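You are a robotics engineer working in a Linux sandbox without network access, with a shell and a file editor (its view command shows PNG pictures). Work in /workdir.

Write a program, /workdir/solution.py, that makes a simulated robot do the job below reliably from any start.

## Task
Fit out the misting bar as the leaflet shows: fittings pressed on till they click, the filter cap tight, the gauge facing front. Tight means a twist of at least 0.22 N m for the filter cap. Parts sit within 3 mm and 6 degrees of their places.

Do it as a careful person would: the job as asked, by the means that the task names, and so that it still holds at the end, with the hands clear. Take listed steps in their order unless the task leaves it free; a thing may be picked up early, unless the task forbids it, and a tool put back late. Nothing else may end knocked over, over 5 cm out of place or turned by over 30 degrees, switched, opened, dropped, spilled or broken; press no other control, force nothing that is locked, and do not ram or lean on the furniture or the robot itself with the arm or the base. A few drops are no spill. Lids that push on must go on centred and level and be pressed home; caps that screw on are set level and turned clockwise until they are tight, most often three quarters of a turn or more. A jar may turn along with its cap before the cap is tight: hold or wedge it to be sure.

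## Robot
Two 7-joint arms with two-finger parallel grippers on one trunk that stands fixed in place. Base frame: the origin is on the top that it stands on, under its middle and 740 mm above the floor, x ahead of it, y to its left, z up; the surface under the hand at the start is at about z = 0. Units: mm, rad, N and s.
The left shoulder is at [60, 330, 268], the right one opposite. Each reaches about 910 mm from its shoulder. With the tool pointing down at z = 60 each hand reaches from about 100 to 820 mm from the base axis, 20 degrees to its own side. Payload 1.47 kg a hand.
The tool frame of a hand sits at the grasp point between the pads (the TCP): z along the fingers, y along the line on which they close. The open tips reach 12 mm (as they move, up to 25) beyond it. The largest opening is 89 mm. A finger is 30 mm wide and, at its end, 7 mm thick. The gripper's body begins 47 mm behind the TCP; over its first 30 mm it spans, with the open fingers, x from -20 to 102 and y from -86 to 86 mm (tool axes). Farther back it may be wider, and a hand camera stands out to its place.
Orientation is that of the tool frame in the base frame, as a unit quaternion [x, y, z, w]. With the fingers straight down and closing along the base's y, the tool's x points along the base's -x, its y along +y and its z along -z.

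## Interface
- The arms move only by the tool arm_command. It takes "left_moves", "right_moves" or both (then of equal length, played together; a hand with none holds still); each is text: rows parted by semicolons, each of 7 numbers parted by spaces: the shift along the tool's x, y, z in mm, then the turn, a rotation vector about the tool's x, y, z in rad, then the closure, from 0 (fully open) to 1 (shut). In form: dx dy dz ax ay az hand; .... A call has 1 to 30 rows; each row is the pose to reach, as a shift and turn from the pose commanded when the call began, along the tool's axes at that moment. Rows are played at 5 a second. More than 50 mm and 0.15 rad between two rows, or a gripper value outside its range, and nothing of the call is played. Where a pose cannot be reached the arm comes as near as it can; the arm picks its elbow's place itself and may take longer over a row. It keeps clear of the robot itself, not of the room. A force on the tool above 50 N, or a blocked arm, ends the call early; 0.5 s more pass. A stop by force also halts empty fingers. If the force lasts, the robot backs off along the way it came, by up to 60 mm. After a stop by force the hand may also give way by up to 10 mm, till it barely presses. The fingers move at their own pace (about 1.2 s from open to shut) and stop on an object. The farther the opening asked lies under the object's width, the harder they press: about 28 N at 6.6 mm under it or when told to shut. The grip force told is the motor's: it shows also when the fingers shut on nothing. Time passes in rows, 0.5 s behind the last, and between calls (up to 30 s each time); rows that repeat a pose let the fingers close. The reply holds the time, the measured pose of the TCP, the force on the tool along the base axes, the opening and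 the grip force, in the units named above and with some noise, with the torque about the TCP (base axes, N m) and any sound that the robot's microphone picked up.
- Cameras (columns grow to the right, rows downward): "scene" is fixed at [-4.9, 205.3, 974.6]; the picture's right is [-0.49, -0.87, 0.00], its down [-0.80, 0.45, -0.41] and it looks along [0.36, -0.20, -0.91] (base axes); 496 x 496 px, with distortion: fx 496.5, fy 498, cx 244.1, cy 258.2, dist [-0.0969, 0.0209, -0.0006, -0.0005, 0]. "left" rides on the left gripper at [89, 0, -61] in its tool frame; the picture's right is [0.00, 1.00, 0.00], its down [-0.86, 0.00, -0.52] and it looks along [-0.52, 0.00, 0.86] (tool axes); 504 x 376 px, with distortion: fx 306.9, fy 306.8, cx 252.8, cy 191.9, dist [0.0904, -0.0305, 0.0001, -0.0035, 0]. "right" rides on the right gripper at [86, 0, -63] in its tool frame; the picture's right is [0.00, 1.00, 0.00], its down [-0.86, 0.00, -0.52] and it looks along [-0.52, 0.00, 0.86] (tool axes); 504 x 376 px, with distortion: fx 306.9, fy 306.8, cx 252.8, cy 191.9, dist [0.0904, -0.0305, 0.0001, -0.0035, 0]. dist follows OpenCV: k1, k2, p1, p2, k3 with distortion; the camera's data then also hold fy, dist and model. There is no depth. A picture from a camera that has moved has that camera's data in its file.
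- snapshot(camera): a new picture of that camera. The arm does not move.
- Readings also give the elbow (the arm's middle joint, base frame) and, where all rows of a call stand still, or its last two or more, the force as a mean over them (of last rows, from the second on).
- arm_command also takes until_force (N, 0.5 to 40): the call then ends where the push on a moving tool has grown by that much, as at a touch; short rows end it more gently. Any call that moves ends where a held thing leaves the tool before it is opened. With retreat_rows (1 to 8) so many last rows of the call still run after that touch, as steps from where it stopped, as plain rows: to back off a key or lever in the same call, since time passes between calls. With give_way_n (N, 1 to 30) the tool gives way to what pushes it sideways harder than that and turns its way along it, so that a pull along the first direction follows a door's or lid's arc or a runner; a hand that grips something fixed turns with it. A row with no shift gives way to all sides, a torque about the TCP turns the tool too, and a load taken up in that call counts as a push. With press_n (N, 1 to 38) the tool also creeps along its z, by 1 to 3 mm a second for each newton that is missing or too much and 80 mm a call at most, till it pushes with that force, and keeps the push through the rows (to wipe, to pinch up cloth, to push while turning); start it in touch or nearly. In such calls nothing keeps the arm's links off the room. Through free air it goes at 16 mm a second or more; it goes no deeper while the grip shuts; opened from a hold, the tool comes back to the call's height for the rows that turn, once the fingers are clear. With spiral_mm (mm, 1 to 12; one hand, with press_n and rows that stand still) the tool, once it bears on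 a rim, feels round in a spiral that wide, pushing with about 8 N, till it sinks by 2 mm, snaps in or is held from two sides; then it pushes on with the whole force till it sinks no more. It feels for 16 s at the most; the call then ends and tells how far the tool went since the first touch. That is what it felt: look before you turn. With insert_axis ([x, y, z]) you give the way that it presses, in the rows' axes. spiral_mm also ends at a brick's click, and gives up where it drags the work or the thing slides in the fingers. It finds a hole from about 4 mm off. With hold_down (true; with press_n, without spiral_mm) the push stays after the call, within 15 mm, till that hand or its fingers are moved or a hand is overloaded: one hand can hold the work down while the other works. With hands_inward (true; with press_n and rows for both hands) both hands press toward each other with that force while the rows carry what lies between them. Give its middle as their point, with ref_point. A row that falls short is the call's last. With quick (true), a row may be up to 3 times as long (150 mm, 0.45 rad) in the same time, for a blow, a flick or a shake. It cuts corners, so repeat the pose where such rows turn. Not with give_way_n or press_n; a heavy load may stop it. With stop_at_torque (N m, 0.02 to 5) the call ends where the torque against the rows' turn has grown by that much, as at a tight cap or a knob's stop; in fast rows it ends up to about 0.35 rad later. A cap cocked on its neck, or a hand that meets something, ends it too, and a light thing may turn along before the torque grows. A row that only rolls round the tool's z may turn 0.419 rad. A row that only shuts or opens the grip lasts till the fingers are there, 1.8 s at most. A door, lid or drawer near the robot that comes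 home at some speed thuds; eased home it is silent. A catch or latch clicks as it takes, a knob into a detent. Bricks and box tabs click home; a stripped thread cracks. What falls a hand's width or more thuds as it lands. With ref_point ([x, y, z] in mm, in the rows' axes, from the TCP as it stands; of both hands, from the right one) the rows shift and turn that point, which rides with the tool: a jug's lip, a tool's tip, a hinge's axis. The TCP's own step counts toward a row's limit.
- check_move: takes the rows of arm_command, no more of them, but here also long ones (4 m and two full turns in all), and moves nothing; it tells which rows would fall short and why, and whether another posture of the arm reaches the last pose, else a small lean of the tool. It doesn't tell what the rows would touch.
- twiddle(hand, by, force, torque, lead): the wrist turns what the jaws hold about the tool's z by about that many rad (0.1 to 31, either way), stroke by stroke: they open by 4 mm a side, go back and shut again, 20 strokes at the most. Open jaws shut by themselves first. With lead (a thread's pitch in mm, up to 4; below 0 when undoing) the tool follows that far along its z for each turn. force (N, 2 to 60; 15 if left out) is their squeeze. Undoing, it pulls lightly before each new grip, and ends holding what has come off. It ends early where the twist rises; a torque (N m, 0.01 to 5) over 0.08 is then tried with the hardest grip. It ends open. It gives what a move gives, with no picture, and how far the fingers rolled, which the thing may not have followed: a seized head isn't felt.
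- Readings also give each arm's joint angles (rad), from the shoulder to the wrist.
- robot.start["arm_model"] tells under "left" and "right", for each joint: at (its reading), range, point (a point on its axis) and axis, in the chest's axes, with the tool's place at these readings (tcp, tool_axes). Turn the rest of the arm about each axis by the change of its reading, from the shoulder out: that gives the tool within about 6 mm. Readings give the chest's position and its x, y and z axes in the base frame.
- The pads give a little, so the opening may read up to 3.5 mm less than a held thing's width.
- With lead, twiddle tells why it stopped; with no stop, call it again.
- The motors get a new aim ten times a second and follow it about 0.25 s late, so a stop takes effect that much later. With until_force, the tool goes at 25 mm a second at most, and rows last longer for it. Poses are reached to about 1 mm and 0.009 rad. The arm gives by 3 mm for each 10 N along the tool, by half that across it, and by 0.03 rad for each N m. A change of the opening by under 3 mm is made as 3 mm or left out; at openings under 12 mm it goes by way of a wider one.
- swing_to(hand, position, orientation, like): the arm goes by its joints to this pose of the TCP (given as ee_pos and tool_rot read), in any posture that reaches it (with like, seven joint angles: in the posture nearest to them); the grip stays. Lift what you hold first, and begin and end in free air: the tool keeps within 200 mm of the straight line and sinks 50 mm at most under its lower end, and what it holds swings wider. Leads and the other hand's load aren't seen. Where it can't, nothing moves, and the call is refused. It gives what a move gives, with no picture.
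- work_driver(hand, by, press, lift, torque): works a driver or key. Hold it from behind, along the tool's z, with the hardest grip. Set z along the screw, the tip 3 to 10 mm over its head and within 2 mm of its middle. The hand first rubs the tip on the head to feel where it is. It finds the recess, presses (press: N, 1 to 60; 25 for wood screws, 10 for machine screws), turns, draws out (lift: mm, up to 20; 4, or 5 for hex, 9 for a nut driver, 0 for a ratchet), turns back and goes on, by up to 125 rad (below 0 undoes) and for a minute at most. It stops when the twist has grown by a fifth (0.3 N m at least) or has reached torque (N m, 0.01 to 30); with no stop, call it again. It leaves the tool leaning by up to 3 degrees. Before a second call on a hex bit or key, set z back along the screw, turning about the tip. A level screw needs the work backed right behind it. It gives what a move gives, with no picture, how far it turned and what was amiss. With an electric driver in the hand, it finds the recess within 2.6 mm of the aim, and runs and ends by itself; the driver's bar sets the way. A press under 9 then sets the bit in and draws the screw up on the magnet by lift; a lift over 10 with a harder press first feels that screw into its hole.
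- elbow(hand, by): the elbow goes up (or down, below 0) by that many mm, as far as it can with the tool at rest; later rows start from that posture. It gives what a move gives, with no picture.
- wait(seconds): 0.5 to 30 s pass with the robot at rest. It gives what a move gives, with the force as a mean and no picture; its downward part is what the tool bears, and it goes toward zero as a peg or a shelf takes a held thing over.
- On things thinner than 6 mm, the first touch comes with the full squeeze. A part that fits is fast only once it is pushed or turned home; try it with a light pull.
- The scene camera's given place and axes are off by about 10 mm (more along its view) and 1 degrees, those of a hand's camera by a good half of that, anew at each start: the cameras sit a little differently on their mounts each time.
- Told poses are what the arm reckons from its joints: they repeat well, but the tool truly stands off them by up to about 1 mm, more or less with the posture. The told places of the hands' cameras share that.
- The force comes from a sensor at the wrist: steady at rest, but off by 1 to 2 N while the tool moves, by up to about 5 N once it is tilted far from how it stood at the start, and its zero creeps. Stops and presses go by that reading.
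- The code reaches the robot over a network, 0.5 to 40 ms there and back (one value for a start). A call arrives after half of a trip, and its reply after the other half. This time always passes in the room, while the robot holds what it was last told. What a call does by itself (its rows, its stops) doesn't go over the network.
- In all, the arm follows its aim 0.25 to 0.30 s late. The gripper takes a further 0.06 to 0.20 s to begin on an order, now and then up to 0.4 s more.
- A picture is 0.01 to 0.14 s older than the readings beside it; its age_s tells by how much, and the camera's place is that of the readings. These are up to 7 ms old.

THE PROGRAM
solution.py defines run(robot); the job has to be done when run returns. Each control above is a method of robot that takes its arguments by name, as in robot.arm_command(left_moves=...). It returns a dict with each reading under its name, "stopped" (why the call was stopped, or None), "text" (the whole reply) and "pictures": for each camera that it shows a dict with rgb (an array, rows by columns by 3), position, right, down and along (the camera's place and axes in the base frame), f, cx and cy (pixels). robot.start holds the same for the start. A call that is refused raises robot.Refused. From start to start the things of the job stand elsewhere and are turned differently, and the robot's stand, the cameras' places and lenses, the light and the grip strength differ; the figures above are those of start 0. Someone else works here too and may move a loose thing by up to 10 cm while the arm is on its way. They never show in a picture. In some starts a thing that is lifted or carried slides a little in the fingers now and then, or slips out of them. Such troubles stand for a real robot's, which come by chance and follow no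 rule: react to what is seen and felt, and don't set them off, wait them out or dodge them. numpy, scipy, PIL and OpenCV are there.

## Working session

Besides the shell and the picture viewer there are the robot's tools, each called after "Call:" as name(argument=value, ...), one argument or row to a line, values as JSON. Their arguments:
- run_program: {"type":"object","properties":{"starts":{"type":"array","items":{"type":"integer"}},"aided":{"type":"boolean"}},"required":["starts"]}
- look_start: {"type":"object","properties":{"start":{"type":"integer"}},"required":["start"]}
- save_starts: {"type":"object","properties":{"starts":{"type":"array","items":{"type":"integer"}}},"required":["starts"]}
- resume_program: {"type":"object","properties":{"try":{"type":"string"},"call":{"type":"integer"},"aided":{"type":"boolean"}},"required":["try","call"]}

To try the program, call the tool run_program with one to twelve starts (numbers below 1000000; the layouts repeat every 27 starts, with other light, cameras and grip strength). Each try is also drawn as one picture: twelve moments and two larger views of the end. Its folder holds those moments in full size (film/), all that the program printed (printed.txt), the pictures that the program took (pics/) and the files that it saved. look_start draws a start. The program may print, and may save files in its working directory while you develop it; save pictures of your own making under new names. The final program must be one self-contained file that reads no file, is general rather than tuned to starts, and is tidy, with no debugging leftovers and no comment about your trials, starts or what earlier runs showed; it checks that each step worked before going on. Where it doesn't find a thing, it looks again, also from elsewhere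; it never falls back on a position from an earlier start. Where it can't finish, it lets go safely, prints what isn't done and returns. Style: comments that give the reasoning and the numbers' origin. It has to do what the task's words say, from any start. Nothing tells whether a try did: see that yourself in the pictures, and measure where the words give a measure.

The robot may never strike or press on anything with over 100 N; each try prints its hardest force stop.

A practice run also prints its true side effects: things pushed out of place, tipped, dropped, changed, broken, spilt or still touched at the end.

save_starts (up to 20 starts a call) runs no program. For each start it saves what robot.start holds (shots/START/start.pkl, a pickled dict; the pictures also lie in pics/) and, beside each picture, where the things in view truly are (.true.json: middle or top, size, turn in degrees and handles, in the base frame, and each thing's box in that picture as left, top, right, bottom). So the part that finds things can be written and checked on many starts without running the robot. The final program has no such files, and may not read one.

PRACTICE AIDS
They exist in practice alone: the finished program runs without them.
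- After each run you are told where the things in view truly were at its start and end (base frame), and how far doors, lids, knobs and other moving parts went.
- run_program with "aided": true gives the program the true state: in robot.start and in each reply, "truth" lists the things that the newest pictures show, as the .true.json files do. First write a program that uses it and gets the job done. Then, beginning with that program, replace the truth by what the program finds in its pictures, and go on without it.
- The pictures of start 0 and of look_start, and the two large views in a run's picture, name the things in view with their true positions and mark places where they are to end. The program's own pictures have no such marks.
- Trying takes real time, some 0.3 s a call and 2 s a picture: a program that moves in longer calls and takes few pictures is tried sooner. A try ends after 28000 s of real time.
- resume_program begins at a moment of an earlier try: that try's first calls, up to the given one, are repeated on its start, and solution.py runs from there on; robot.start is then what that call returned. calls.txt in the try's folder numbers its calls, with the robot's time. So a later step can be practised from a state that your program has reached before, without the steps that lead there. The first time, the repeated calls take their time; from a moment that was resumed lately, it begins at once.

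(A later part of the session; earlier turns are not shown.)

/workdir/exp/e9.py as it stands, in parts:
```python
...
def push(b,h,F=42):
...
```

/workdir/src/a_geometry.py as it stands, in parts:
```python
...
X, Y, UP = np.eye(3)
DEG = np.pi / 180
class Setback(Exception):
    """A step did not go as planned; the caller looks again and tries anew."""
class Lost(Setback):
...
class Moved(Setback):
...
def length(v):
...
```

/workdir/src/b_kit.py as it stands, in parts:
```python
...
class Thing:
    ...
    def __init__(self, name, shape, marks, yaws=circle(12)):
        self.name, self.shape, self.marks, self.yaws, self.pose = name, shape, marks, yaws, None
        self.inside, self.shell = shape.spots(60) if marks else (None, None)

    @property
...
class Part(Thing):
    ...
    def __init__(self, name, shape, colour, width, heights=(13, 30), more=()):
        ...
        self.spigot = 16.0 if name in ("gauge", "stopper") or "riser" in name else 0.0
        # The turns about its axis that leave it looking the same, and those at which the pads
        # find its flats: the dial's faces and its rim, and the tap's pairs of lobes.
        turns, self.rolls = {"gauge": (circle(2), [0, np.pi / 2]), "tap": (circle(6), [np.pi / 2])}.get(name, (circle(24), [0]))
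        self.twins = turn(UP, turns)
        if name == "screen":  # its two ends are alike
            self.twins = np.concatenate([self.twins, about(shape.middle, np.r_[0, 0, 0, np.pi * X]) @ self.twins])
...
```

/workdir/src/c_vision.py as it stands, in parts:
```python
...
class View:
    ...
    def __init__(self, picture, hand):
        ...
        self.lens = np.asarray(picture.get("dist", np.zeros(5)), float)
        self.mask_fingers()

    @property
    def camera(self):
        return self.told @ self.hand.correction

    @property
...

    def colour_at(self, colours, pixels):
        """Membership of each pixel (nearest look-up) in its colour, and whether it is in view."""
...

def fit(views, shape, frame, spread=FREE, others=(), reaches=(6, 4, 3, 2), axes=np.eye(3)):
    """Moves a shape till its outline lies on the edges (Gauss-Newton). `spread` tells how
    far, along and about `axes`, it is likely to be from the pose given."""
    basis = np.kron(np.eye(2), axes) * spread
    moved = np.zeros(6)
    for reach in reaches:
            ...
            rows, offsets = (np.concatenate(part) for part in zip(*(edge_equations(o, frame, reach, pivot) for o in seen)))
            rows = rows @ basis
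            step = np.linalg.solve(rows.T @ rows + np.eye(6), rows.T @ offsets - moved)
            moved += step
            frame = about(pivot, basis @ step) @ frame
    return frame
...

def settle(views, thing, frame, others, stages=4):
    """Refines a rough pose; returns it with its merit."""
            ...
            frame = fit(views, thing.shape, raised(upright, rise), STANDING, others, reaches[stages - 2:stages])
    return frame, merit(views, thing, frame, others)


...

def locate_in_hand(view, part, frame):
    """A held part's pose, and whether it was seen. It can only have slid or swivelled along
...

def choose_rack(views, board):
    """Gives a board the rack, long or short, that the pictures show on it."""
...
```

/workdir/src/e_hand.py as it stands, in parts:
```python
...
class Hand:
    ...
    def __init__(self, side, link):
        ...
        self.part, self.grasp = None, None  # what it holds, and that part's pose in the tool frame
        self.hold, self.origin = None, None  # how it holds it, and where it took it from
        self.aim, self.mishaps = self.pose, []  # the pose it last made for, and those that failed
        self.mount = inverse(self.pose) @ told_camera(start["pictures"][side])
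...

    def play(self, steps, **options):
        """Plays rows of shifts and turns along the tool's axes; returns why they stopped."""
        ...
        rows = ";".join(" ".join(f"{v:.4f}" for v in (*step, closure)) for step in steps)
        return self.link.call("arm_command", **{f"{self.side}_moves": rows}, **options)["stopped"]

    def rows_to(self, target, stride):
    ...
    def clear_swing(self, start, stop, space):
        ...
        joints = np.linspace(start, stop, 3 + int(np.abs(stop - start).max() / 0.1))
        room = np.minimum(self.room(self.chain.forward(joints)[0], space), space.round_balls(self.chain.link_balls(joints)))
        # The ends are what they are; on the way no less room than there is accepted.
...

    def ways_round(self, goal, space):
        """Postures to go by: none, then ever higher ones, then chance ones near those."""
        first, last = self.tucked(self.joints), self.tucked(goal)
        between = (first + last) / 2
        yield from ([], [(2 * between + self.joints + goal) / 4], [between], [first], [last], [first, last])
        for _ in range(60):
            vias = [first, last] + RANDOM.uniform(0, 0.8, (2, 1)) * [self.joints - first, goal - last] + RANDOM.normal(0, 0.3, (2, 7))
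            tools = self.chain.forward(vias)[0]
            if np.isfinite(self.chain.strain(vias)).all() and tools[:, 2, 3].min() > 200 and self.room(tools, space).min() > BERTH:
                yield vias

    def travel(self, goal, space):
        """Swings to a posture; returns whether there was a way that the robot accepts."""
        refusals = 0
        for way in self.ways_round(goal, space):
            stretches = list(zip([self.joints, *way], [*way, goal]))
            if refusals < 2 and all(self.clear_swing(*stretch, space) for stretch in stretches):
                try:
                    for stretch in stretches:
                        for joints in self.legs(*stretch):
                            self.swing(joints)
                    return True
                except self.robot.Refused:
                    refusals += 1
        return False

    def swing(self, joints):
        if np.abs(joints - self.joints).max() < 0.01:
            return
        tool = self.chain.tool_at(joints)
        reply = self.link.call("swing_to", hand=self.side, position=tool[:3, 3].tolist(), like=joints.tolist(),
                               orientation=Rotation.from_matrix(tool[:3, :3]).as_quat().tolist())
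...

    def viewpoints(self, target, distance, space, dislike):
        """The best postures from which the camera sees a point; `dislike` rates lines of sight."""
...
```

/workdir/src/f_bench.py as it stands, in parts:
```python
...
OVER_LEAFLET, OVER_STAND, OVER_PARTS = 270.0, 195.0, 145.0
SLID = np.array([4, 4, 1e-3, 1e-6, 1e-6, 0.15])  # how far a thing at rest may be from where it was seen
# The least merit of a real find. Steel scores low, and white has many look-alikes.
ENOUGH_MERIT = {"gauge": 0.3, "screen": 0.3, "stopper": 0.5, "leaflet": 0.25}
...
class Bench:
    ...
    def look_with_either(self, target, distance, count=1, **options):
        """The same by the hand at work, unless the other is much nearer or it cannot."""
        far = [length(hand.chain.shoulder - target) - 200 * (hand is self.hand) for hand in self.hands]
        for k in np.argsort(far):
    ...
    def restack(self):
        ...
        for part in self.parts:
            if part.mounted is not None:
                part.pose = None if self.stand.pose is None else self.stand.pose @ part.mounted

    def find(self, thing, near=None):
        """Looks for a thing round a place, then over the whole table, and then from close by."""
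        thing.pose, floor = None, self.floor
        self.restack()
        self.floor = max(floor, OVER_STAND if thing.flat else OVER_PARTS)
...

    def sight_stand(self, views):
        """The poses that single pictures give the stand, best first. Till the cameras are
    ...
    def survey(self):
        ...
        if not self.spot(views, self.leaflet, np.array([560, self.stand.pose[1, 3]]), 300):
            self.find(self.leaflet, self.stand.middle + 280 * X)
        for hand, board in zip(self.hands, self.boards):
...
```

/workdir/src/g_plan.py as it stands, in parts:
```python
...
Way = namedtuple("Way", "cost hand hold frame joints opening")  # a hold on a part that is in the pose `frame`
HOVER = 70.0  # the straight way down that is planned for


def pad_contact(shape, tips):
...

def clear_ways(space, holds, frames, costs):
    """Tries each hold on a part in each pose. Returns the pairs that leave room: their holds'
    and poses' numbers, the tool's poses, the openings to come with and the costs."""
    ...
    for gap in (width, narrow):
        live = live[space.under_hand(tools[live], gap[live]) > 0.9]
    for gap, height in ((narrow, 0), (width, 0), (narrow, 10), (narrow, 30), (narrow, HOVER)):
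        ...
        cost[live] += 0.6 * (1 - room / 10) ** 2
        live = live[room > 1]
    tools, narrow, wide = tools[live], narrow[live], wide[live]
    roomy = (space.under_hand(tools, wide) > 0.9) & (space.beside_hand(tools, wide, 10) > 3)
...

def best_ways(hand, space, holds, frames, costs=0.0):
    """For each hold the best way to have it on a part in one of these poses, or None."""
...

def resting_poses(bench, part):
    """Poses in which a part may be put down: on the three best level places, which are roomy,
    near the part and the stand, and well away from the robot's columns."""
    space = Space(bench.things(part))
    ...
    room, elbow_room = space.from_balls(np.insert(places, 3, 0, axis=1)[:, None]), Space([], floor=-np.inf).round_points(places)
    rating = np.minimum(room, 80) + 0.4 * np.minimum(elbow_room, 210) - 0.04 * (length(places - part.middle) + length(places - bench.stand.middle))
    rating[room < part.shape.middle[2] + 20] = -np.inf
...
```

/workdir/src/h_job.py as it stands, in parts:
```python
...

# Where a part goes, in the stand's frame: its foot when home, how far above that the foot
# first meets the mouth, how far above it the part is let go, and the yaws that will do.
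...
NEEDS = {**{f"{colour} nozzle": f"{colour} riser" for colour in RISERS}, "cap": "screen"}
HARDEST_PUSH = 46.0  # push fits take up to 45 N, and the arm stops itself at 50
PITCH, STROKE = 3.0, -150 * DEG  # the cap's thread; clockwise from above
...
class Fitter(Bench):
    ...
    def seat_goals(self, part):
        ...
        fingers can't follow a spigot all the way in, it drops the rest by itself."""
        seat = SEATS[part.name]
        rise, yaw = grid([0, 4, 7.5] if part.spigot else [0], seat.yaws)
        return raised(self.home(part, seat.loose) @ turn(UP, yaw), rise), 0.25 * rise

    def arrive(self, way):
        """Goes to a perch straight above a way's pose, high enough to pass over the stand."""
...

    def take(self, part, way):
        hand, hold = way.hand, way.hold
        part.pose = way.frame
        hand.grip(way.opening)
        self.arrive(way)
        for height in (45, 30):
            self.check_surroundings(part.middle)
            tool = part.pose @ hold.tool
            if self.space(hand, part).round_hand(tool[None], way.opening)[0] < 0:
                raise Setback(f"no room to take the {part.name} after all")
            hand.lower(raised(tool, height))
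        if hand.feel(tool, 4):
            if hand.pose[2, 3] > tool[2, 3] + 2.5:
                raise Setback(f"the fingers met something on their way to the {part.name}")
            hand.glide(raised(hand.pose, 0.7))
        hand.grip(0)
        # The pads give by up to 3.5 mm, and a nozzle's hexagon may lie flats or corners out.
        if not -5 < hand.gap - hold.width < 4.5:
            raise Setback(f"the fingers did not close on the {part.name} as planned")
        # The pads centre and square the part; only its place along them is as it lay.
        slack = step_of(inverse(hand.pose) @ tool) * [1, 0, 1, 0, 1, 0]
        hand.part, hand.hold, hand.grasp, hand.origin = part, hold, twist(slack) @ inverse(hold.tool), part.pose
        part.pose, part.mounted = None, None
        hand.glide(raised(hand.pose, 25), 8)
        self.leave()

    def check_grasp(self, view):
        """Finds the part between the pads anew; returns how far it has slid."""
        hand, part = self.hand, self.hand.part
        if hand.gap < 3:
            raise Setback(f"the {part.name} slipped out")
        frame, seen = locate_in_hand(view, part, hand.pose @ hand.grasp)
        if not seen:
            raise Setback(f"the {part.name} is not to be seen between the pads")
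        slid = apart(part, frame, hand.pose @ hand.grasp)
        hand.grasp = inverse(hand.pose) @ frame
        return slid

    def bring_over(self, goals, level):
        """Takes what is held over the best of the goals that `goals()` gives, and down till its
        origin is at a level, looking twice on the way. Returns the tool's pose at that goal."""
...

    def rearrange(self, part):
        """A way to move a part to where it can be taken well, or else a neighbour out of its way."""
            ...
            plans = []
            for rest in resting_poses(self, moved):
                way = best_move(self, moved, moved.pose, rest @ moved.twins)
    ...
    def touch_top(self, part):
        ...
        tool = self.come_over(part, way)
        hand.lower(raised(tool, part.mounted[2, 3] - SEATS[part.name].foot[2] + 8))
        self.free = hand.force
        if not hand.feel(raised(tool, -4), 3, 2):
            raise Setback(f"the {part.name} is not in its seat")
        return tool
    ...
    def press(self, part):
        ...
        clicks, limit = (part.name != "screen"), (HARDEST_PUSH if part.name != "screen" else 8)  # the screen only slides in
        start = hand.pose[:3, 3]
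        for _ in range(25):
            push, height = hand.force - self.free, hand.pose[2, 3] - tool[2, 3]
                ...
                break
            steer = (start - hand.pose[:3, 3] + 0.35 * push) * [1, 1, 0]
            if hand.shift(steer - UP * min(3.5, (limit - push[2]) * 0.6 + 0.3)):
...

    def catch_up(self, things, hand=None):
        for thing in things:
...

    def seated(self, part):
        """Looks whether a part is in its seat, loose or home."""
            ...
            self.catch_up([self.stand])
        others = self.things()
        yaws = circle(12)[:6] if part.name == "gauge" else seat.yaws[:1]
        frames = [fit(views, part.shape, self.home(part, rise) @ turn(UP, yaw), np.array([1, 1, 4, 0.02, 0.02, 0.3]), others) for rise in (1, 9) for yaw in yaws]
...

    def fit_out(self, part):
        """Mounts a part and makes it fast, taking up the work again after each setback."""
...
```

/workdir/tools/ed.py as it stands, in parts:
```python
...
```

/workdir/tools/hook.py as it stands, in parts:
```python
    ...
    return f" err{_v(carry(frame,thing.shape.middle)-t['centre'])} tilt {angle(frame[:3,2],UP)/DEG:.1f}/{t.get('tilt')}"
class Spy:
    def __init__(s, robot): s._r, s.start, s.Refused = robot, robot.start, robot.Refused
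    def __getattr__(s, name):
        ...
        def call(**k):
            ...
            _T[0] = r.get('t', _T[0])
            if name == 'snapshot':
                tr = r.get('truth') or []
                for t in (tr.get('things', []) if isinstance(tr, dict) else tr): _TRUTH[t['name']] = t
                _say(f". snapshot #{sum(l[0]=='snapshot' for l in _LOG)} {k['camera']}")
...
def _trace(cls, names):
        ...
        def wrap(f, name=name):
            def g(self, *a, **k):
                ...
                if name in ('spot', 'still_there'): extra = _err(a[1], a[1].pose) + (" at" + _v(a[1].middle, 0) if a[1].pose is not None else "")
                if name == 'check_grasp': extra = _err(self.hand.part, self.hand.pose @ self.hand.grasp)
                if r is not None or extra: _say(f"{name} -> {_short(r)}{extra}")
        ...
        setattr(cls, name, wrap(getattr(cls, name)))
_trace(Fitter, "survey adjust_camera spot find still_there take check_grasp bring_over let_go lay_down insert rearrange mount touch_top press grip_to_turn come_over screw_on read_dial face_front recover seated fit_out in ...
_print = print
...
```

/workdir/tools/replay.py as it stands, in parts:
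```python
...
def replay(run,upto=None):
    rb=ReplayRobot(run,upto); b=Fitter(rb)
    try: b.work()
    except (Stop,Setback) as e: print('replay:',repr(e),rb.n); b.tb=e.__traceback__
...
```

View /workdir/view/a.png

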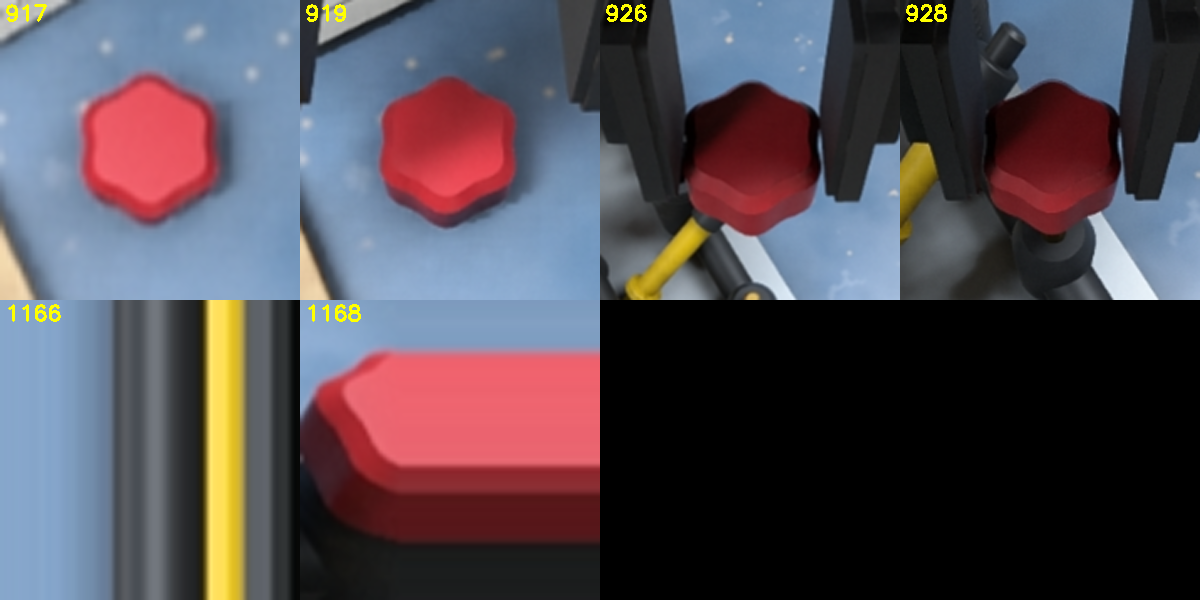

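```bash
cd /workdir; cp -r src src_ctx5; cat > /tmp/e.py <<'E'
exec(open('tools/ed.py').read())
sub('b_kit.py',
 (("        # The turns about its axis that leave it looking","        self.twins = turn(UP, turns)"),
  '''        # The turns about its axis that leave it looking the same, and those at which the pads
        # may close on it: the gauge has its faces and its rim.
        turns = {"gauge": circle(2), "tap": circle(6)}.get(name, circle(24))
        self.rolls = [0, np.pi / 2] if name == "gauge" else [0]
'''),
 ('''        self.name, self.shape, self.marks, self.yaws, self.pose = name, shape, marks, yaws, None
''','''        self.name, self.shape, self.marks, self.yaws, self.pose = name, shape, marks, yaws, None
        self.whereabouts = None  # where to look first when its pose is unknown
'''))
sub('c_vision.py',
 ('''        self.mask_fingers()

''','''        self.mask_fingers()
        self.past_fingers = self.open.copy()
        for piece in hand.part.shape.pieces if hand.part else ():
            self.cover(self.open, carry(self.tool @ hand.grasp, piece.corners), 0)

'''),
 ('''    def colour_at(self, colours, pixels):''','''    def of_load(self, others):
        """This view in the tool's frame, for the part that is held. Whatever else has that
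        part's colour is left out, since it may show right behind it."""
        view, alike = copy.copy(self), set(self.hand.part.shape.colours) - {"black", "none"}
        view.open = self.past_fingers.copy()
        for other in others:
            for piece in (piece for piece in other.shape.pieces if piece.colour in alike):
                self.cover(view.open, carry(other.pose, piece.corners + 2 * unit(piece.corners - piece.middle)), 0)
        view.told = inverse(self.tool) @ self.told
        return view

    def colour_at(self, colours, pixels):'''),
 ("reaches=(6, 4, 3, 2), axes=np.eye(3)):","reaches=(6, 4, 3, 2)):"),
 ('''    far, along and about `axes`, it is likely to be from the pose given."""
    basis = np.kron(np.eye(2), axes) * spread
''','''    far it is likely to be from the pose given."""
'''),
 ("            rows = rows @ basis\n","            rows = rows * spread\n"),
 ("about(pivot, basis @ step) @ frame","about(pivot, spread * step) @ frame"),
 ('''def settle(views, thing''','''def laid_down(part, frame, space):
    """A lying part rests where its middle is lowest, which tells its tilt better than
    pictures from above do. None if it finds no such rest nearby, as when it is propped up."""
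    tilts = np.linspace(-7, 7, 29) * DEG
    frames = about(carry(frame, part.shape.middle), np.outer(tilts, np.r_[0, 0, 0, unit(np.cross(UP, frame[:3, 2]))])) @ frame
    points = carry(frames, part.shape.points)
    gaps = (points[..., 2] - space.ground(points)).min(-1)
    k = gaps.argmax()
    return raised(frames[k], -gaps[k]) if 0 < k < len(tilts) - 1 and abs(gaps[k]) < 2.5 else None


def settle(views, thing'''),
 ('''    return frame, merit(views, thing, frame, others)
''','''    elif not thing.flat and stages == 4:
        resting = laid_down(thing, frame, Space(others))
        if resting is not None:
            frame = fit(views, thing.shape, resting, STANDING * [1, 1, 0.2, 1, 1, 1], others, reaches[2:])
    return frame, merit(views, thing, frame, others)
'''),
 (("def locate_in_hand(","def choose_rack"),'''def find_slide(views, part, grasp):
    """Where a held part is in the tool's frame, if the pictures clearly show it to have left
    its grasp; else None. It can only have slid or swivelled along the pads."""

    def rated(start, shift, tilt):
        found = fit(views, part.shape, start, np.array([shift, 0.3, shift, 0.005, tilt, 0.005]))
        return found, agreement(views, part.shape, found)[0]

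    x, z, tilt = grid(np.arange(-12, 13, 3), np.arange(-12, 13, 3), np.arange(-40, 41, 10) * DEG)
    starts = about((0, 0, 18), np.column_stack([x, 0 * x, z, 0 * x, tilt, 0 * x])) @ grasp
    starts = [grasp, *starts[np.argsort(-colour_score(views, part, starts))[:5]]]
    slid, score = max((rated(start, 4, 0.15) for start in starts), key=lambda r: r[1])
    return slid if score > max(rated(grasp, 0.3, 0.005)[1] + 0.1, 0.35) else None


'''))
sub('e_hand.py',
 ('''        return self.link.call("arm_command", **{f"{self.side}_moves": rows}, **options)["stopped"]
''','''        return self.order("arm_command", **{f"{self.side}_moves": rows}, **options)
'''),
 ('''    def play(self, steps, **options):''','''    def order(self, control, **arguments):
        """Calls a control and returns why it stopped, unless what was held has gone."""
        stopped = self.link.call(control, **arguments)["stopped"]
        if self.part is not None and self.opening == 0 and self.gap < min(self.hold.width - 5, 8):
            part, self.part = self.part, None
            part.whereabouts = self.pose[:3, 3]
            raise Setback(f"the {part.name} slipped out")
        return stopped

    def play(self, steps, **options):'''),
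 ('''        room = np.minimum(self.room(self.chain.forward(joints)[0]''','''        if self.part is not None and np.any((np.abs(joints[:, 5]) < 0.2) & (np.abs(np.cos(joints[:, 4])) < 0.6)):
            return False  # with a load the robot does not pass this singular posture
        room = np.minimum(self.room(self.chain.forward(joints)[0]'''),
 (("    def ways_round(","    def swing(self"),'''    def ways_round(self, goal, space):
        """Postures to go by: none, then ever higher ones, then chance ones near those."""
        first, last = self.tucked(self.joints), self.tucked(goal)
        between = (first + last) / 2
        # A wrist that is bent backward is first turned to where it can bend forward in its own plane.
        out, back = ([[np.r_[tucked[0], -0.2, 0, 2.3, 0, -0.45, tucked[6]]] * int(end[5] < 0) for tucked, end in ((first, self.joints), (last, goal))])
        plain = [[], [(2 * between + self.joints + goal) / 4], [between], [first], [last], [first, last]]
        yield from plain
        yield from ([*out, *way, *back] for way in plain if out or back)
        for _ in range(60):
            vias = [first, last] + RANDOM.uniform(0, 0.6, (2, 1)) * [self.joints - first, goal - last] + RANDOM.normal(0, 0.25, (2, 7))
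            tools = self.chain.forward(vias)[0]
            if np.isfinite(self.chain.strain(vias)).all() and tools[:, 2, 3].min() > 200 and self.room(tools, space).min() > BERTH:
                yield [*out, *vias, *back]

    def travel(self, goal, space):
        """Swings to a posture; returns whether there was a way that the robot accepts."""
        refusals = 0
        for way in self.ways_round(goal, space):
            stretches = list(zip([self.joints, *way], [*way, goal]))
            if refusals < 5 and all(self.clear_swing(*stretch, space) for stretch in stretches):
                try:
                    for stretch in stretches:
                        for joints in self.legs(*stretch):
                            self.swing(joints)
                    return True
                except self.robot.Refused:
                    refusals += 1
        return False

'''),
 (("        reply = self.link.call(\"swing_to\"","    def viewpoints"),'''        stopped = self.order("swing_to", hand=self.side, position=tool[:3, 3].tolist(), like=joints.tolist(),
                             orientation=Rotation.from_matrix(tool[:3, :3]).as_quat().tolist())
        if stopped:
            raise Setback(f"the {self.side} hand's swing was stopped: {stopped}")

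'''))
sub('g_plan.py',
 ("def clear_ways(space, holds, frames, costs):","def clear_ways(space, holds, frames, costs, margin=MARGIN):"),
 ("HOVER = 70.0  # the straight way down that is planned for\n","HOVER = 70.0  # the straight way down that is planned for\nMARGIN = 1.0  # the least room that is planned for round the fingers\n"),
 ("live = live[space.under_hand(tools[live], gap[live]) > 0.9]","live = live[space.under_hand(tools[live], gap[live]) > margin - 0.1]"),
 ("        live = live[room > 1]\n","        cost[live] += np.maximum(MARGIN - room, 0)\n        live = live[room > margin]\n"),
 ("def best_ways(hand, space, holds, frames, costs=0.0):","def best_ways(hand, space, holds, frames, costs=0.0, margin=MARGIN):"),
 ("clear_ways(space, holds, frames, costs)\n    joints","clear_ways(space, holds, frames, costs, margin)\n    joints"))
sub('f_bench.py',
 ('''SLID = np.array([4, 4, 1e-3, 1e-6, 1e-6, 0.15])  # how far a thing at rest may be from where it was seen
''','''# How far a thing at rest may be from where it was seen: if it was left alone, and if nudged.
STAYED, NUDGED = np.array([2, 2, 1e-3, 1e-6, 1e-6, 0.3]), np.array([4, 4, 1e-3, 1e-6, 1e-6, 3])  # turns in mm at its far end
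'''),
 ('''unless the other is much nearer or it cannot."""
        far = [length(hand.chain.shoulder - target) - 200 * (hand is self.hand) for hand in self.hands]''',
  '''unless it cannot, or is empty and the other much nearer."""
        far = [length(hand.chain.shoulder - target) - 200 * (hand is self.hand) - 1000 * bool(hand.part) for hand in self.hands]'''),
 (("    def find(self, thing","    def sight_stand"),'''    def find(self, thing):
        """Looks for a thing where it should be, then round that place, then over the whole table."""
        if thing.pose is not None:
            thing.whereabouts, others = thing.middle, self.things(thing)
            views = self.look_with_either(thing.middle, 320 if thing.flat else 230, 2)
            frame, score = settle(views, thing, thing.pose, others)
            thing.pose = frame if believable(thing, score) and apart(thing, frame, thing.pose) < 8 else None
        self.restack()
        floor = self.floor
        places = [thing.whereabouts] * (thing.whereabouts is not None) + [np.array([300., y, 0]) for y in (150, -150, 420, -420)]
        try:
            for place in places:
                if thing.pose is None:
                    self.floor = max(floor, OVER_STAND if thing.flat else OVER_PARTS)
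                    if self.spot(self.look_with_either(place * [1, 1, 0], 360, 3), thing, place, 230):
                        self.floor, place = floor, thing.middle
                        self.spot(self.look_with_either(place, 320 if thing.flat else 230, 3), thing, place, 190 if thing.flat else 60)
        finally:
            self.floor = floor
        if thing.pose is None:
            raise Lost(f"the {thing.name} is nowhere to be seen")

    def still_there(self, views, thing, exactly=False):
        """Fits a thing anew where it was last seen. False if the pictures show that place without it.
        A small change is taken over only on request, for a passing glance may be 2 mm off."""
        others, reach = self.things(thing), length(thing.shape.corners - thing.shape.middle).max()
        fits = []
        for spread in (STAYED if thing.flat else NUDGED / 2, NUDGED):
            frame = fit(views, thing.shape, thing.pose, spread / [1, 1, 1, 1, 1, reach], others)
            fits.append((frame, *agreement(views, thing.shape, frame, others)))
        frame, share, shown = fits[int(fits[1][1] > fits[0][1] + 0.1)]
        if share > 0.24 and (exactly or apart(thing, frame, thing.pose) > 4):  # an empty place matches about 0.1 by chance
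            thing.pose = frame
            self.restack()
        return share > 0.24 or shown < 0.5

    def check_surroundings(self, place, focus):
        """One picture from where the hand is, to see that the things near a place are still
        there, and just where the one in focus is."""
        view = self.snap()
        loose = [part for part in self.parts if part.pose is not None and part.mounted is None]
        near = [thing for thing in [self.stand, *loose] if length(thing.middle - place) < (260 if thing.flat else 130)]
        moved = [thing for thing in near if not self.still_there([view], thing, thing is focus)]
        if moved:
            raise Moved(moved)
        return view

'''),
 ('''                self.find(self.leaflet, self.stand.middle + 280 * X)''' [4:],'''            self.leaflet.whereabouts = self.stand.middle + 280 * X
            self.find(self.leaflet)'''))
E
python3 /tmp/e.py; grep -n "axes=axes\|SLID" src/*.py
```

```text
src/h_job.py:370:        if not self.still_there(views, self.stand, SLID * [1, 1, 1, 1, 1, 0.15]):
```

```bash
cd /workdir; cat > /tmp/e.py <<'E'
exec(open('tools/ed.py').read())
sub('h_job.py',
 (("# Where a part goes","NEEDS = "),'''# Where a part goes, in the stand's frame: its foot when home; how far above that the foot first
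# meets the mouth, is surely inside it, and is let go; and the yaws that will do.
Seat = namedtuple("Seat", "foot mouth inside loose yaws")
ANY_YAW = circle(24)
SPIGOT_HOME, NOZZLE_DEPTH = 37.2, 9.2


def socket(x, y):
    return Seat((x, y, SPIGOT_HOME), RING_TOP - SPIGOT_HOME, 7.0, 2.0, ANY_YAW)


SEATS = {  # in the leaflet's order
    **{f"{colour} riser": socket(RINGS[colour], ROW) for colour in RISERS},
    **{f"{colour} nozzle": Seat((RINGS[colour], ROW, SPIGOT_HOME + tall - NOZZLE_DEPTH), NOZZLE_DEPTH, 5.5, 2.5, ANY_YAW) for colour, tall in RISERS.items()},
    "stopper": socket(RINGS["white"], ROW),
    "screen": Seat((HOUSING, -ROW, 35), 39, 34, 18, ANY_YAW),
    "cap": Seat((HOUSING, -ROW, 63), 22, 14, 9, ANY_YAW),  # it passes over the screen and bears 10 mm above home
    "coupling": Seat((INLET, -ROW, 44), 18, 13.5, 10, ANY_YAW),
    "tap": Seat((TAP_STEM, -ROW, 47), 10.5, 5.5, 2.0, circle(6)),
    "gauge": socket(GAUGE_SOCKET, -ROW),
}
'''),
 ("HARDEST_PUSH = 46.0","HARDEST_PUSH = 47.5"),
 (("    def take(self","    def rearrange"),'''    def take(self, part, way):
        hand, hold = way.hand, way.hold
        part.pose = way.frame
        hand.grip(way.opening)
        self.arrive(way)
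        for height in (45, 30):
            self.check_surroundings(part.middle, part)
            tool = part.pose @ hold.tool
            if self.space(hand, part).round_hand(tool[None], way.opening)[0] < -1:
                raise Setback(f"no room to take the {part.name} after all")
            hand.lower(raised(tool, height))
        if hand.feel(tool, 4):
            if hand.pose[2, 3] > tool[2, 3] + 2.5:
                raise Setback(f"the fingers met something on their way to the {part.name}")
            hand.glide(raised(hand.pose, 0.7))
        hand.grip(0)
        # The pads give by up to 3.5 mm, and a nozzle's hexagon may lie flats or corners out.
        if not -4.5 < hand.gap - hold.width < 3:
            raise Setback(f"the fingers did not close on the {part.name} as planned")
        # The pads centre and square the part; only its place along them is as it lay.
        slack = step_of(inverse(hand.pose) @ tool) * [1, 0, 1, 0, 1, 0]
        hand.part, hand.hold, hand.grasp, hand.origin = part, hold, twist(slack) @ inverse(hold.tool), part.pose
        part.pose, part.mounted = None, None
        self.link.sounds.clear()
        hand.glide(raised(hand.pose, 25), 8)
        self.leave()

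    def check_grasp(self, view):
        """Sees whether the part has slid in the fingers. One picture can mislead, so a second
        one, with other things behind the part, has to bear it out."""
        hand, views = self.hand, [view.of_load(self.things())]
        if find_slide(views, hand.part, hand.grasp) is not None:
            hand.glide(raised(hand.pose, 25))
            slid = find_slide(views + [self.snap().of_load(self.things())], hand.part, hand.grasp)
            hand.grasp = hand.grasp if slid is None else slid

    def bring_over(self, goals, level, focus=None):
        """Takes what is held over the best of the goals that `goals()` gives, and down till its
        origin is at a level, looking twice on the way. Returns the tool's pose at that goal and
        the opening to let go with."""
        hand, part = self.hand, self.hand.part
        for _ in range(3):
            # What was planned with 1 mm to spare still holds when the grasp is that much off.
            way, = best_ways(hand, self.space(hand), [hand.hold._replace(tool=inverse(hand.grasp))], *goals(), MARGIN - 2.5)
            if way is None:
                break
            chosen = np.abs(goals()[0] - way.frame).sum((1, 2)).argmin()
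            self.arrive(way)
            try:
                for above in (20, 0):
                    self.check_grasp(self.check_surroundings(way.frame[:3, 3], focus))
                    tool = goals()[0][chosen] @ inverse(hand.grasp)
                    if self.space(hand).round_hand(tool[None], hand.gap)[0] < MARGIN - 3 or angle(tool[:3, 2], hand.pose[:3, 2]) > 10 * DEG:
                        raise Moved([])
                    hand.lower(raised(tool, level + above - way.frame[2, 3]))
                return tool, way.opening
            except Moved as trouble:
                self.leave()
                self.catch_up(trouble.things)
                self.park(self.other(hand))
                self.hand = hand
        raise Setback(f"the {part.name} can't be brought to its place as it is held")

    def set_down(self, tool, into_hole):
        """Lowers what is held by touch; returns how far the hand stays above the pose given."""
        hand = self.hand
        free = hand.force
        # Stopped on a rim or in a chamfer, it feels round for the hole.
        if hand.feel(tool, 4, 2) and into_hole and hand.pose[2, 3] > tool[2, 3] + 2.5:
            hand.play(np.zeros((1, 6)), press_n=10, spiral_mm=4, insert_axis=(-hand.pose[2, :3]).tolist())
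        hand.relax(free)
        return hand.pose[2, 3] - tool[2, 3]

    def let_go(self, opening):
        hand = self.hand
        hand.grip(opening)
        part, hand.part = hand.part, None
        if part is not None and part.mounted is None:
            part.pose = hand.pose @ hand.grasp
        hand.glide(raised(hand.pose, 20), 8)
        self.leave()

    def lay_down(self, frames):
        """Puts what is held down in one of these poses, on the table or in a rack."""
        part = self.hand.part
        racked = part.spigot > 0 and frames[0, 2, 2] > 0.96
        tool, opening = self.bring_over(lambda: (frames, 0.0), frames[0, 2, 3] + 6 + part.spigot * racked)
        if self.set_down(raised(tool, 0 if racked else -4), racked) > 8:
            self.leave()
            raise Setback(f"the {part.name} can't be put down there")
        self.let_go(opening)
        self.find(part)

    def insert(self, part):
        """Lowers what is held into its seat as far as it goes without force, and lets go."""
        hand, seat = self.hand, SEATS[part.name]
        for _ in range(3):
            tool, opening = self.bring_over(lambda: self.seat_goals(part), seat.foot[2] + seat.mouth + 5, self.stand)
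            short = self.set_down(tool, True)
            placed = inverse(self.stand.pose) @ raised(tool, short) @ hand.grasp
            if short < 1.5 or placed[2, 3] < seat.foot[2] + seat.inside or self.clicked():
                part.mounted = pose((*seat.foot[:2], placed[2, 3]), placed[:3, :3])
                self.restack()
                return self.let_go(opening)
            self.leave()
        raise Setback(f"the {part.name} does not find its seat")

'''),
 ("        self.check_surroundings(part.middle)\n        return self.stand.pose @","        self.check_surroundings(part.middle, self.stand)\n        return self.stand.pose @"),
 ('''        hand.lower(raised(tool, part.mounted[2, 3] - SEATS[part.name].foot[2] + 8))
        self.free = hand.force
        if not hand.feel(raised(tool, -4), 3, 2):
''','''        seat = SEATS[part.name]
        hand.lower(raised(tool, part.mounted[2, 3] - seat.foot[2] + 12))
        self.free = hand.force
        if not hand.feel(raised(tool, -4), 3, 2) or hand.pose[2, 3] > tool[2, 3] + seat.mouth - 1.5:
'''),
 ('''        start = hand.pose[:3, 3]
        for _ in range(25):''','''        start, given = hand.pose[:3, 3], np.zeros(3)
        for _ in range(25):'''),
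 (("            steer = (start - hand.pose","        self.leave()\n        if not done"),'''            step = (start - hand.pose[:3, 3] + 0.35 * push) * [1, 1, 0] - UP * min(3.5, (limit - push[2]) * 0.6)
            given += step
            if hand.shift(step):
                given[:] = 0  # a stop takes the push back by itself
                break
        done = self.clicked() or abs(hand.pose[2, 3] - tool[2, 3]) < (0.5 if clicks else 1.8)
        hand.shift(10 * UP - given, 5)
'''),
 (("    def catch_up(","    def seated("),'''    def catch_up(self, things):
        """Finds things that have gone from their places; one that is lost holds up only its own step."""
        for thing in things:
            if thing.pose is not None:
                thing.whereabouts, thing.pose = thing.middle, None
        for thing in things:
            try:
                self.find(thing)
            except Lost:
                if thing.flat:
                    raise

    def free_hand(self):
        """Gets the hand empty and clear. What it holds goes back, or else to a free place."""
        hand = self.hand
        if hand.part is None and hand.opening == 0 and hand.gap > 3:
            hand.grip(hand.gap + 8)
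        hand.shift(10 * UP)
        self.leave()
        for frame in [hand.origin, *resting_poses(self, hand.part, hand.origin[:3, 3])] if hand.part else ():
            try:
                return self.lay_down(frame @ hand.part.twins)
            except Setback:
                if hand.part is None:
                    return
        if hand.part:
            hand.feel(raised(hand.pose, -hand.foot_height - 10), 3, 12)
            self.let_go(hand.hold.narrow)

    def recover(self, part, trouble):
        """Frees the hand and finds out where the things now are that were being handled."""
        hand, moved = self.hand, getattr(trouble, "things", [])
        hand.mishaps += [] if moved else [hand.aim]
        self.free_hand()
        self.catch_up([thing for thing in moved if thing.flat])
        self.catch_up([thing for thing in moved if not thing.flat])
        place = part.whereabouts if part.pose is None else part.middle
        at_seat = place is not None and length((place - self.home(part)[:3, 3])[:2]) < 80
        if part not in moved and not (at_seat and self.seated(part)):
            self.find(part)
        self.catch_up([p for p in self.parts if p.pose is None and p is hand.taken and p is not part])

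'''),
 ('''        part.pose, part.mounted = None, None
        views = self.look_with_either(self.home(part, 20)[:3, 3], 260, 2)
        if not self.still_there(views, self.stand, SLID * [1, 1, 1, 1, 1, 0.15]):
            self.catch_up([self.stand])
''','''        if part.mounted is not None:
            part.whereabouts, part.pose, part.mounted = part.middle, None, None
        views = self.look_with_either(self.home(part, 20)[:3, 3], 260, 2)
        if not self.still_there(views, self.stand, True):
            self.catch_up([self.stand])
            views = self.look_with_either(self.home(part, 20)[:3, 3], 260, 2)
'''),
 ("        others = self.things()\n        yaws =","        others = self.things(part)\n        yaws ="),
 (("    def fit_out(",None),'''    def make_fast(self, part):
        """Takes a part from whatever state it is in to its finished one."""
        if part.pose is None:
            self.find(part)
        if part.mounted is None:
            self.mount(part)
        if part.name == "gauge":
            self.face_front(part)
        if part.name == "cap":
            self.screw_on(part)
        else:
            self.press(part)
        part.mounted[2, 3] = SEATS[part.name].foot[2]
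        self.restack()

    def fit_out(self, part):
        """Does a part's step, taking it up again after each setback; returns whether it is done."""
        self.link.sounds.clear()
        for hand in self.hands:
            hand.mishaps.clear()
        trouble = None
        for _ in range(8):
            try:
                if trouble:
                    self.recover(part, trouble)
                self.make_fast(part)
                return True
            except (Setback, self.robot.Refused) as setback:
                trouble = setback
                print(f"{part.name}: {trouble}")
                if isinstance(trouble, Lost):
                    break
        self.free_hand()
        return False

    def work(self, undone):
        """Does the job, and strikes each part off the list once it is fast."""
        for part in self.parts:
            part.holds = holds_on(part)
        self.catch_up(self.survey())
        parts = {part.name: part for part in self.parts}
        for name in SEATS:
            if NEEDS.get(name) not in undone and self.fit_out(parts[name]):
                undone.remove(name)
        for hand in self.hands:
            self.park(hand)


def run(robot):
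    undone = list(SEATS)
    try:
        Fitter(robot).work(undone)
    except (Setback, robot.Refused) as trouble:
        print(f"Stopped: {trouble}")
    print("Not done: " + ", ".join(undone) if undone else "The misting bar is fitted out.")
'''),
 ("resting_poses(self, moved):","resting_poses(self, moved, moved.middle):"),
 ("        part.pose = way.frame\n        hand.grip(way.opening)","        part.pose, hand.taken = way.frame, part\n        hand.grip(way.opening)"))
sub('g_plan.py',("def resting_poses(bench, part):","def resting_poses(bench, part, near):"),("length(places - part.middle)","length(places - near)"),("near the part and the stand,","near a point and the stand,"))
sub('e_hand.py',("        self.hold, self.origin = None, None  # how it holds it, and where it took it from\n","        self.taken, self.hold, self.origin = None, None, None  # what it last went for, how, and from where\n"))
sub('/workdir/tools/hook.py',
 ("            if name == 'snapshot':\n","""            if name == 'snapshot':
                if _BENCH: _LOG[-1][2]['state'] = _state(_BENCH[0])
"""),
 ("class Spy:",'''def _state(b):
    h = b.hand
    return dict(corr={x.side: x.correction.copy() for x in b.hands}, held=h.part and (h.part.name, h.grasp.copy(), tuple(h.hold)), hand=h.side, floor=b.floor,
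                casts={x.side: np.median(x.casts, 0) if x.casts else None for x in b.hands}, opening={x.side: x.opening for x in b.hands},
                poses={t.name: None if t.pose is None else t.pose.copy() for t in (b.stand, b.leaflet, *b.parts)},
                mounted={t.name: None if t.mounted is None else t.mounted.copy() for t in b.parts},
                boards=[(None if t.pose is None else t.pose.copy(), t.shape.slabs[1][2][1] * 2) for t in b.boards])
def _keep(f):
    def fit_out(self, part):
        _STATES[part.name] = dict(_state(self), call=len(_LOG), clutter=self.clutter[0].shape.balls, mount={x.side: x.mount for x in self.hands})
        _pickle.dump(_STATES, open("states.pkl", "wb"))
        return f(self, part)
    return fit_out
_STATES = {}
Fitter.fit_out = _keep(Fitter.fit_out)
_init = Fitter.__init__
def _init2(self, robot):
    _init(self, robot); _BENCH[:] = [self]
Fitter.__init__ = _init2
class Spy:'''),
 ("inspect take_hold turn_held","inspect set_down free_hand catch_up"),
 ("self.hand.pose @ self.hand.grasp)","self.hand.pose @ self.hand.grasp) if self.hand.part else ''"))
sub('/workdir/tools/replay.py',("try: b.work()","try: b.work(list(SEATS))"))
E
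python3 /tmp/e.py && tools/build.sh dev; cat tools/plan1.py; cat tools/par.sh; cat tools/test_parts.py
```

```text
2247 solution.py
exec(open('/workdir/tools/dev.py').read())
class FakeRobot:
    Refused=Exception
    def __init__(s,n): s.start=pickle.load(open(f'/workdir/shots/{n}/start.pkl','rb'))
def fake_bench(run):
    n=int(run.split('start')[1]); b=Fitter(FakeRobot(n)); L,T=load(run); LAB=pickle.load(open(run+'/label.pkl','rb'))
    b.stand,b.boards,b.leaflet,_=furniture(T); b.floor=0
    for x,p in zip(b.boards,LAB['boards']): x.pose=p
    for p in b.parts:
        p.pose=LAB[p.name]
        p.holds = holds_on(p)
        if p.pose[2,2]<.9: p.pose=raised(p.pose,-hovering(p,p.pose,Space(b.things(p))))
    return b
def desc(w):
    t=w.frame@w.hold.tool
    return f"{w.hand.side[0]} c{w.cost:.1f} phi{angle(w.hold.tool[:3,2],-UP)/DEG:.0f} lean{angle(t[:3,2],-UP)/DEG:.0f}{'u' if t[2,0]>0 else 'd'} w{w.hold.width:.0f} o{w.opening:.0f} h{w.hold.cost:.1f}"
if __name__=='__main__':
  for run in runs()[int(sys.argv[1])::2]:
    b=fake_bench(run); P={p.name:p for p in b.parts}; print(run[-8:],b.stand.pose[:2,3],round(heading(b.stand.pose[:3,0])/DEG))
    for n in SEATS:
        p=P[n]; t0=time.time(); w=best_move(b,p,p.pose,*b.seat_goals(p)); 
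        if w: out=desc(w); b.hand=w.hand
        else:
            try: m,w,f=b.rearrange(p); out='RELAY '+m.name+' '+desc(w)+str(f[0,:3,3])
            except Setback as e: out='FAIL '+str(e)
        t1=time.time()
        p.mounted=pose(SEATS[n].foot); b.restack()
        try: pr=desc(b.best_way_on(p,pressing_holds(p.shape.corners[:,2].max()),b.home(p)@turn(UP,ANY_YAW)))[:17]
        except Setback as e: pr='FAIL press'
        print(f'   {n:14}{t1-t0:.1f}s',out,'| press',pr,flush=True)
#!/bin/bash
export OMP_NUM_THREADS=1 OPENBLAS_NUM_THREADS=1
f=$1; shift
python3 $f 0 "$@" > /tmp/o0 2>&1 & python3 $f 1 "$@" > /tmp/o1 2>&1; wait; cat /tmp/o0 /tmp/o1
exec(open('/workdir/tools/dev.py').read())
for run in runs()[int(sys.argv[1])::2]:
    V,T,H=views_of(run,True)
    stand,boards,leaflet,parts=furniture(T)
    for h,b in zip(H.values(),boards):
        b.pose=fit([v for v in V if v.hand is h],b.shape,b.pose,FLAT,(),(3,2))
    use=[v for v in V if v.tag in('high','stand','board')]
    LAB=pickle.load(open(run+'/label.pkl','rb')); clut=find_clutter(use,[stand,*boards,leaflet]); t0=time.time(); out=[]
    for p in parts:
        p.pose,a=search(use,p,[stand,*boards,leaflet,clut,*parts])
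        L=LAB[p.name]; near=facing_views(use,carry(L,p.shape.middle),6); oth=[t for t in [stand,*boards,leaflet,clut,*parts] if t.pose is not None and t is not p]
        d=99 if p.pose is None else apart(p,p.pose,L)
        if p.name in('tap','screen','cap') and p.pose is not None: d=min(d,apart(p,p.pose@about(p.shape.middle,[0,0,0,0,np.pi,0]),L))
        out.append(f"{p.name[:1]+p.name.split()[1][:3] if ' ' in p.name else p.name} {a:.2f}"+(f" BAD {d:.0f} true {settle(near,p,L,oth)[1]:.2f}" if d>4 else ''))
    if len(sys.argv)>2:
        out.append('\n      FALSE')
        for p in parts:
            twin=Thing('twin',p.shape,[]); twin.pose=LAB[p.name]
            out.append(f"{search(use,p,[stand,*boards,leaflet,clut,twin,*parts])[1]:.2f}")
    print(run[-8:],f'{time.time()-t0:.0f}s','; '.join(out),flush=True)
    pickle.dump({p.name:p.pose for p in parts},open(run+'/found.pkl','wb'))
```

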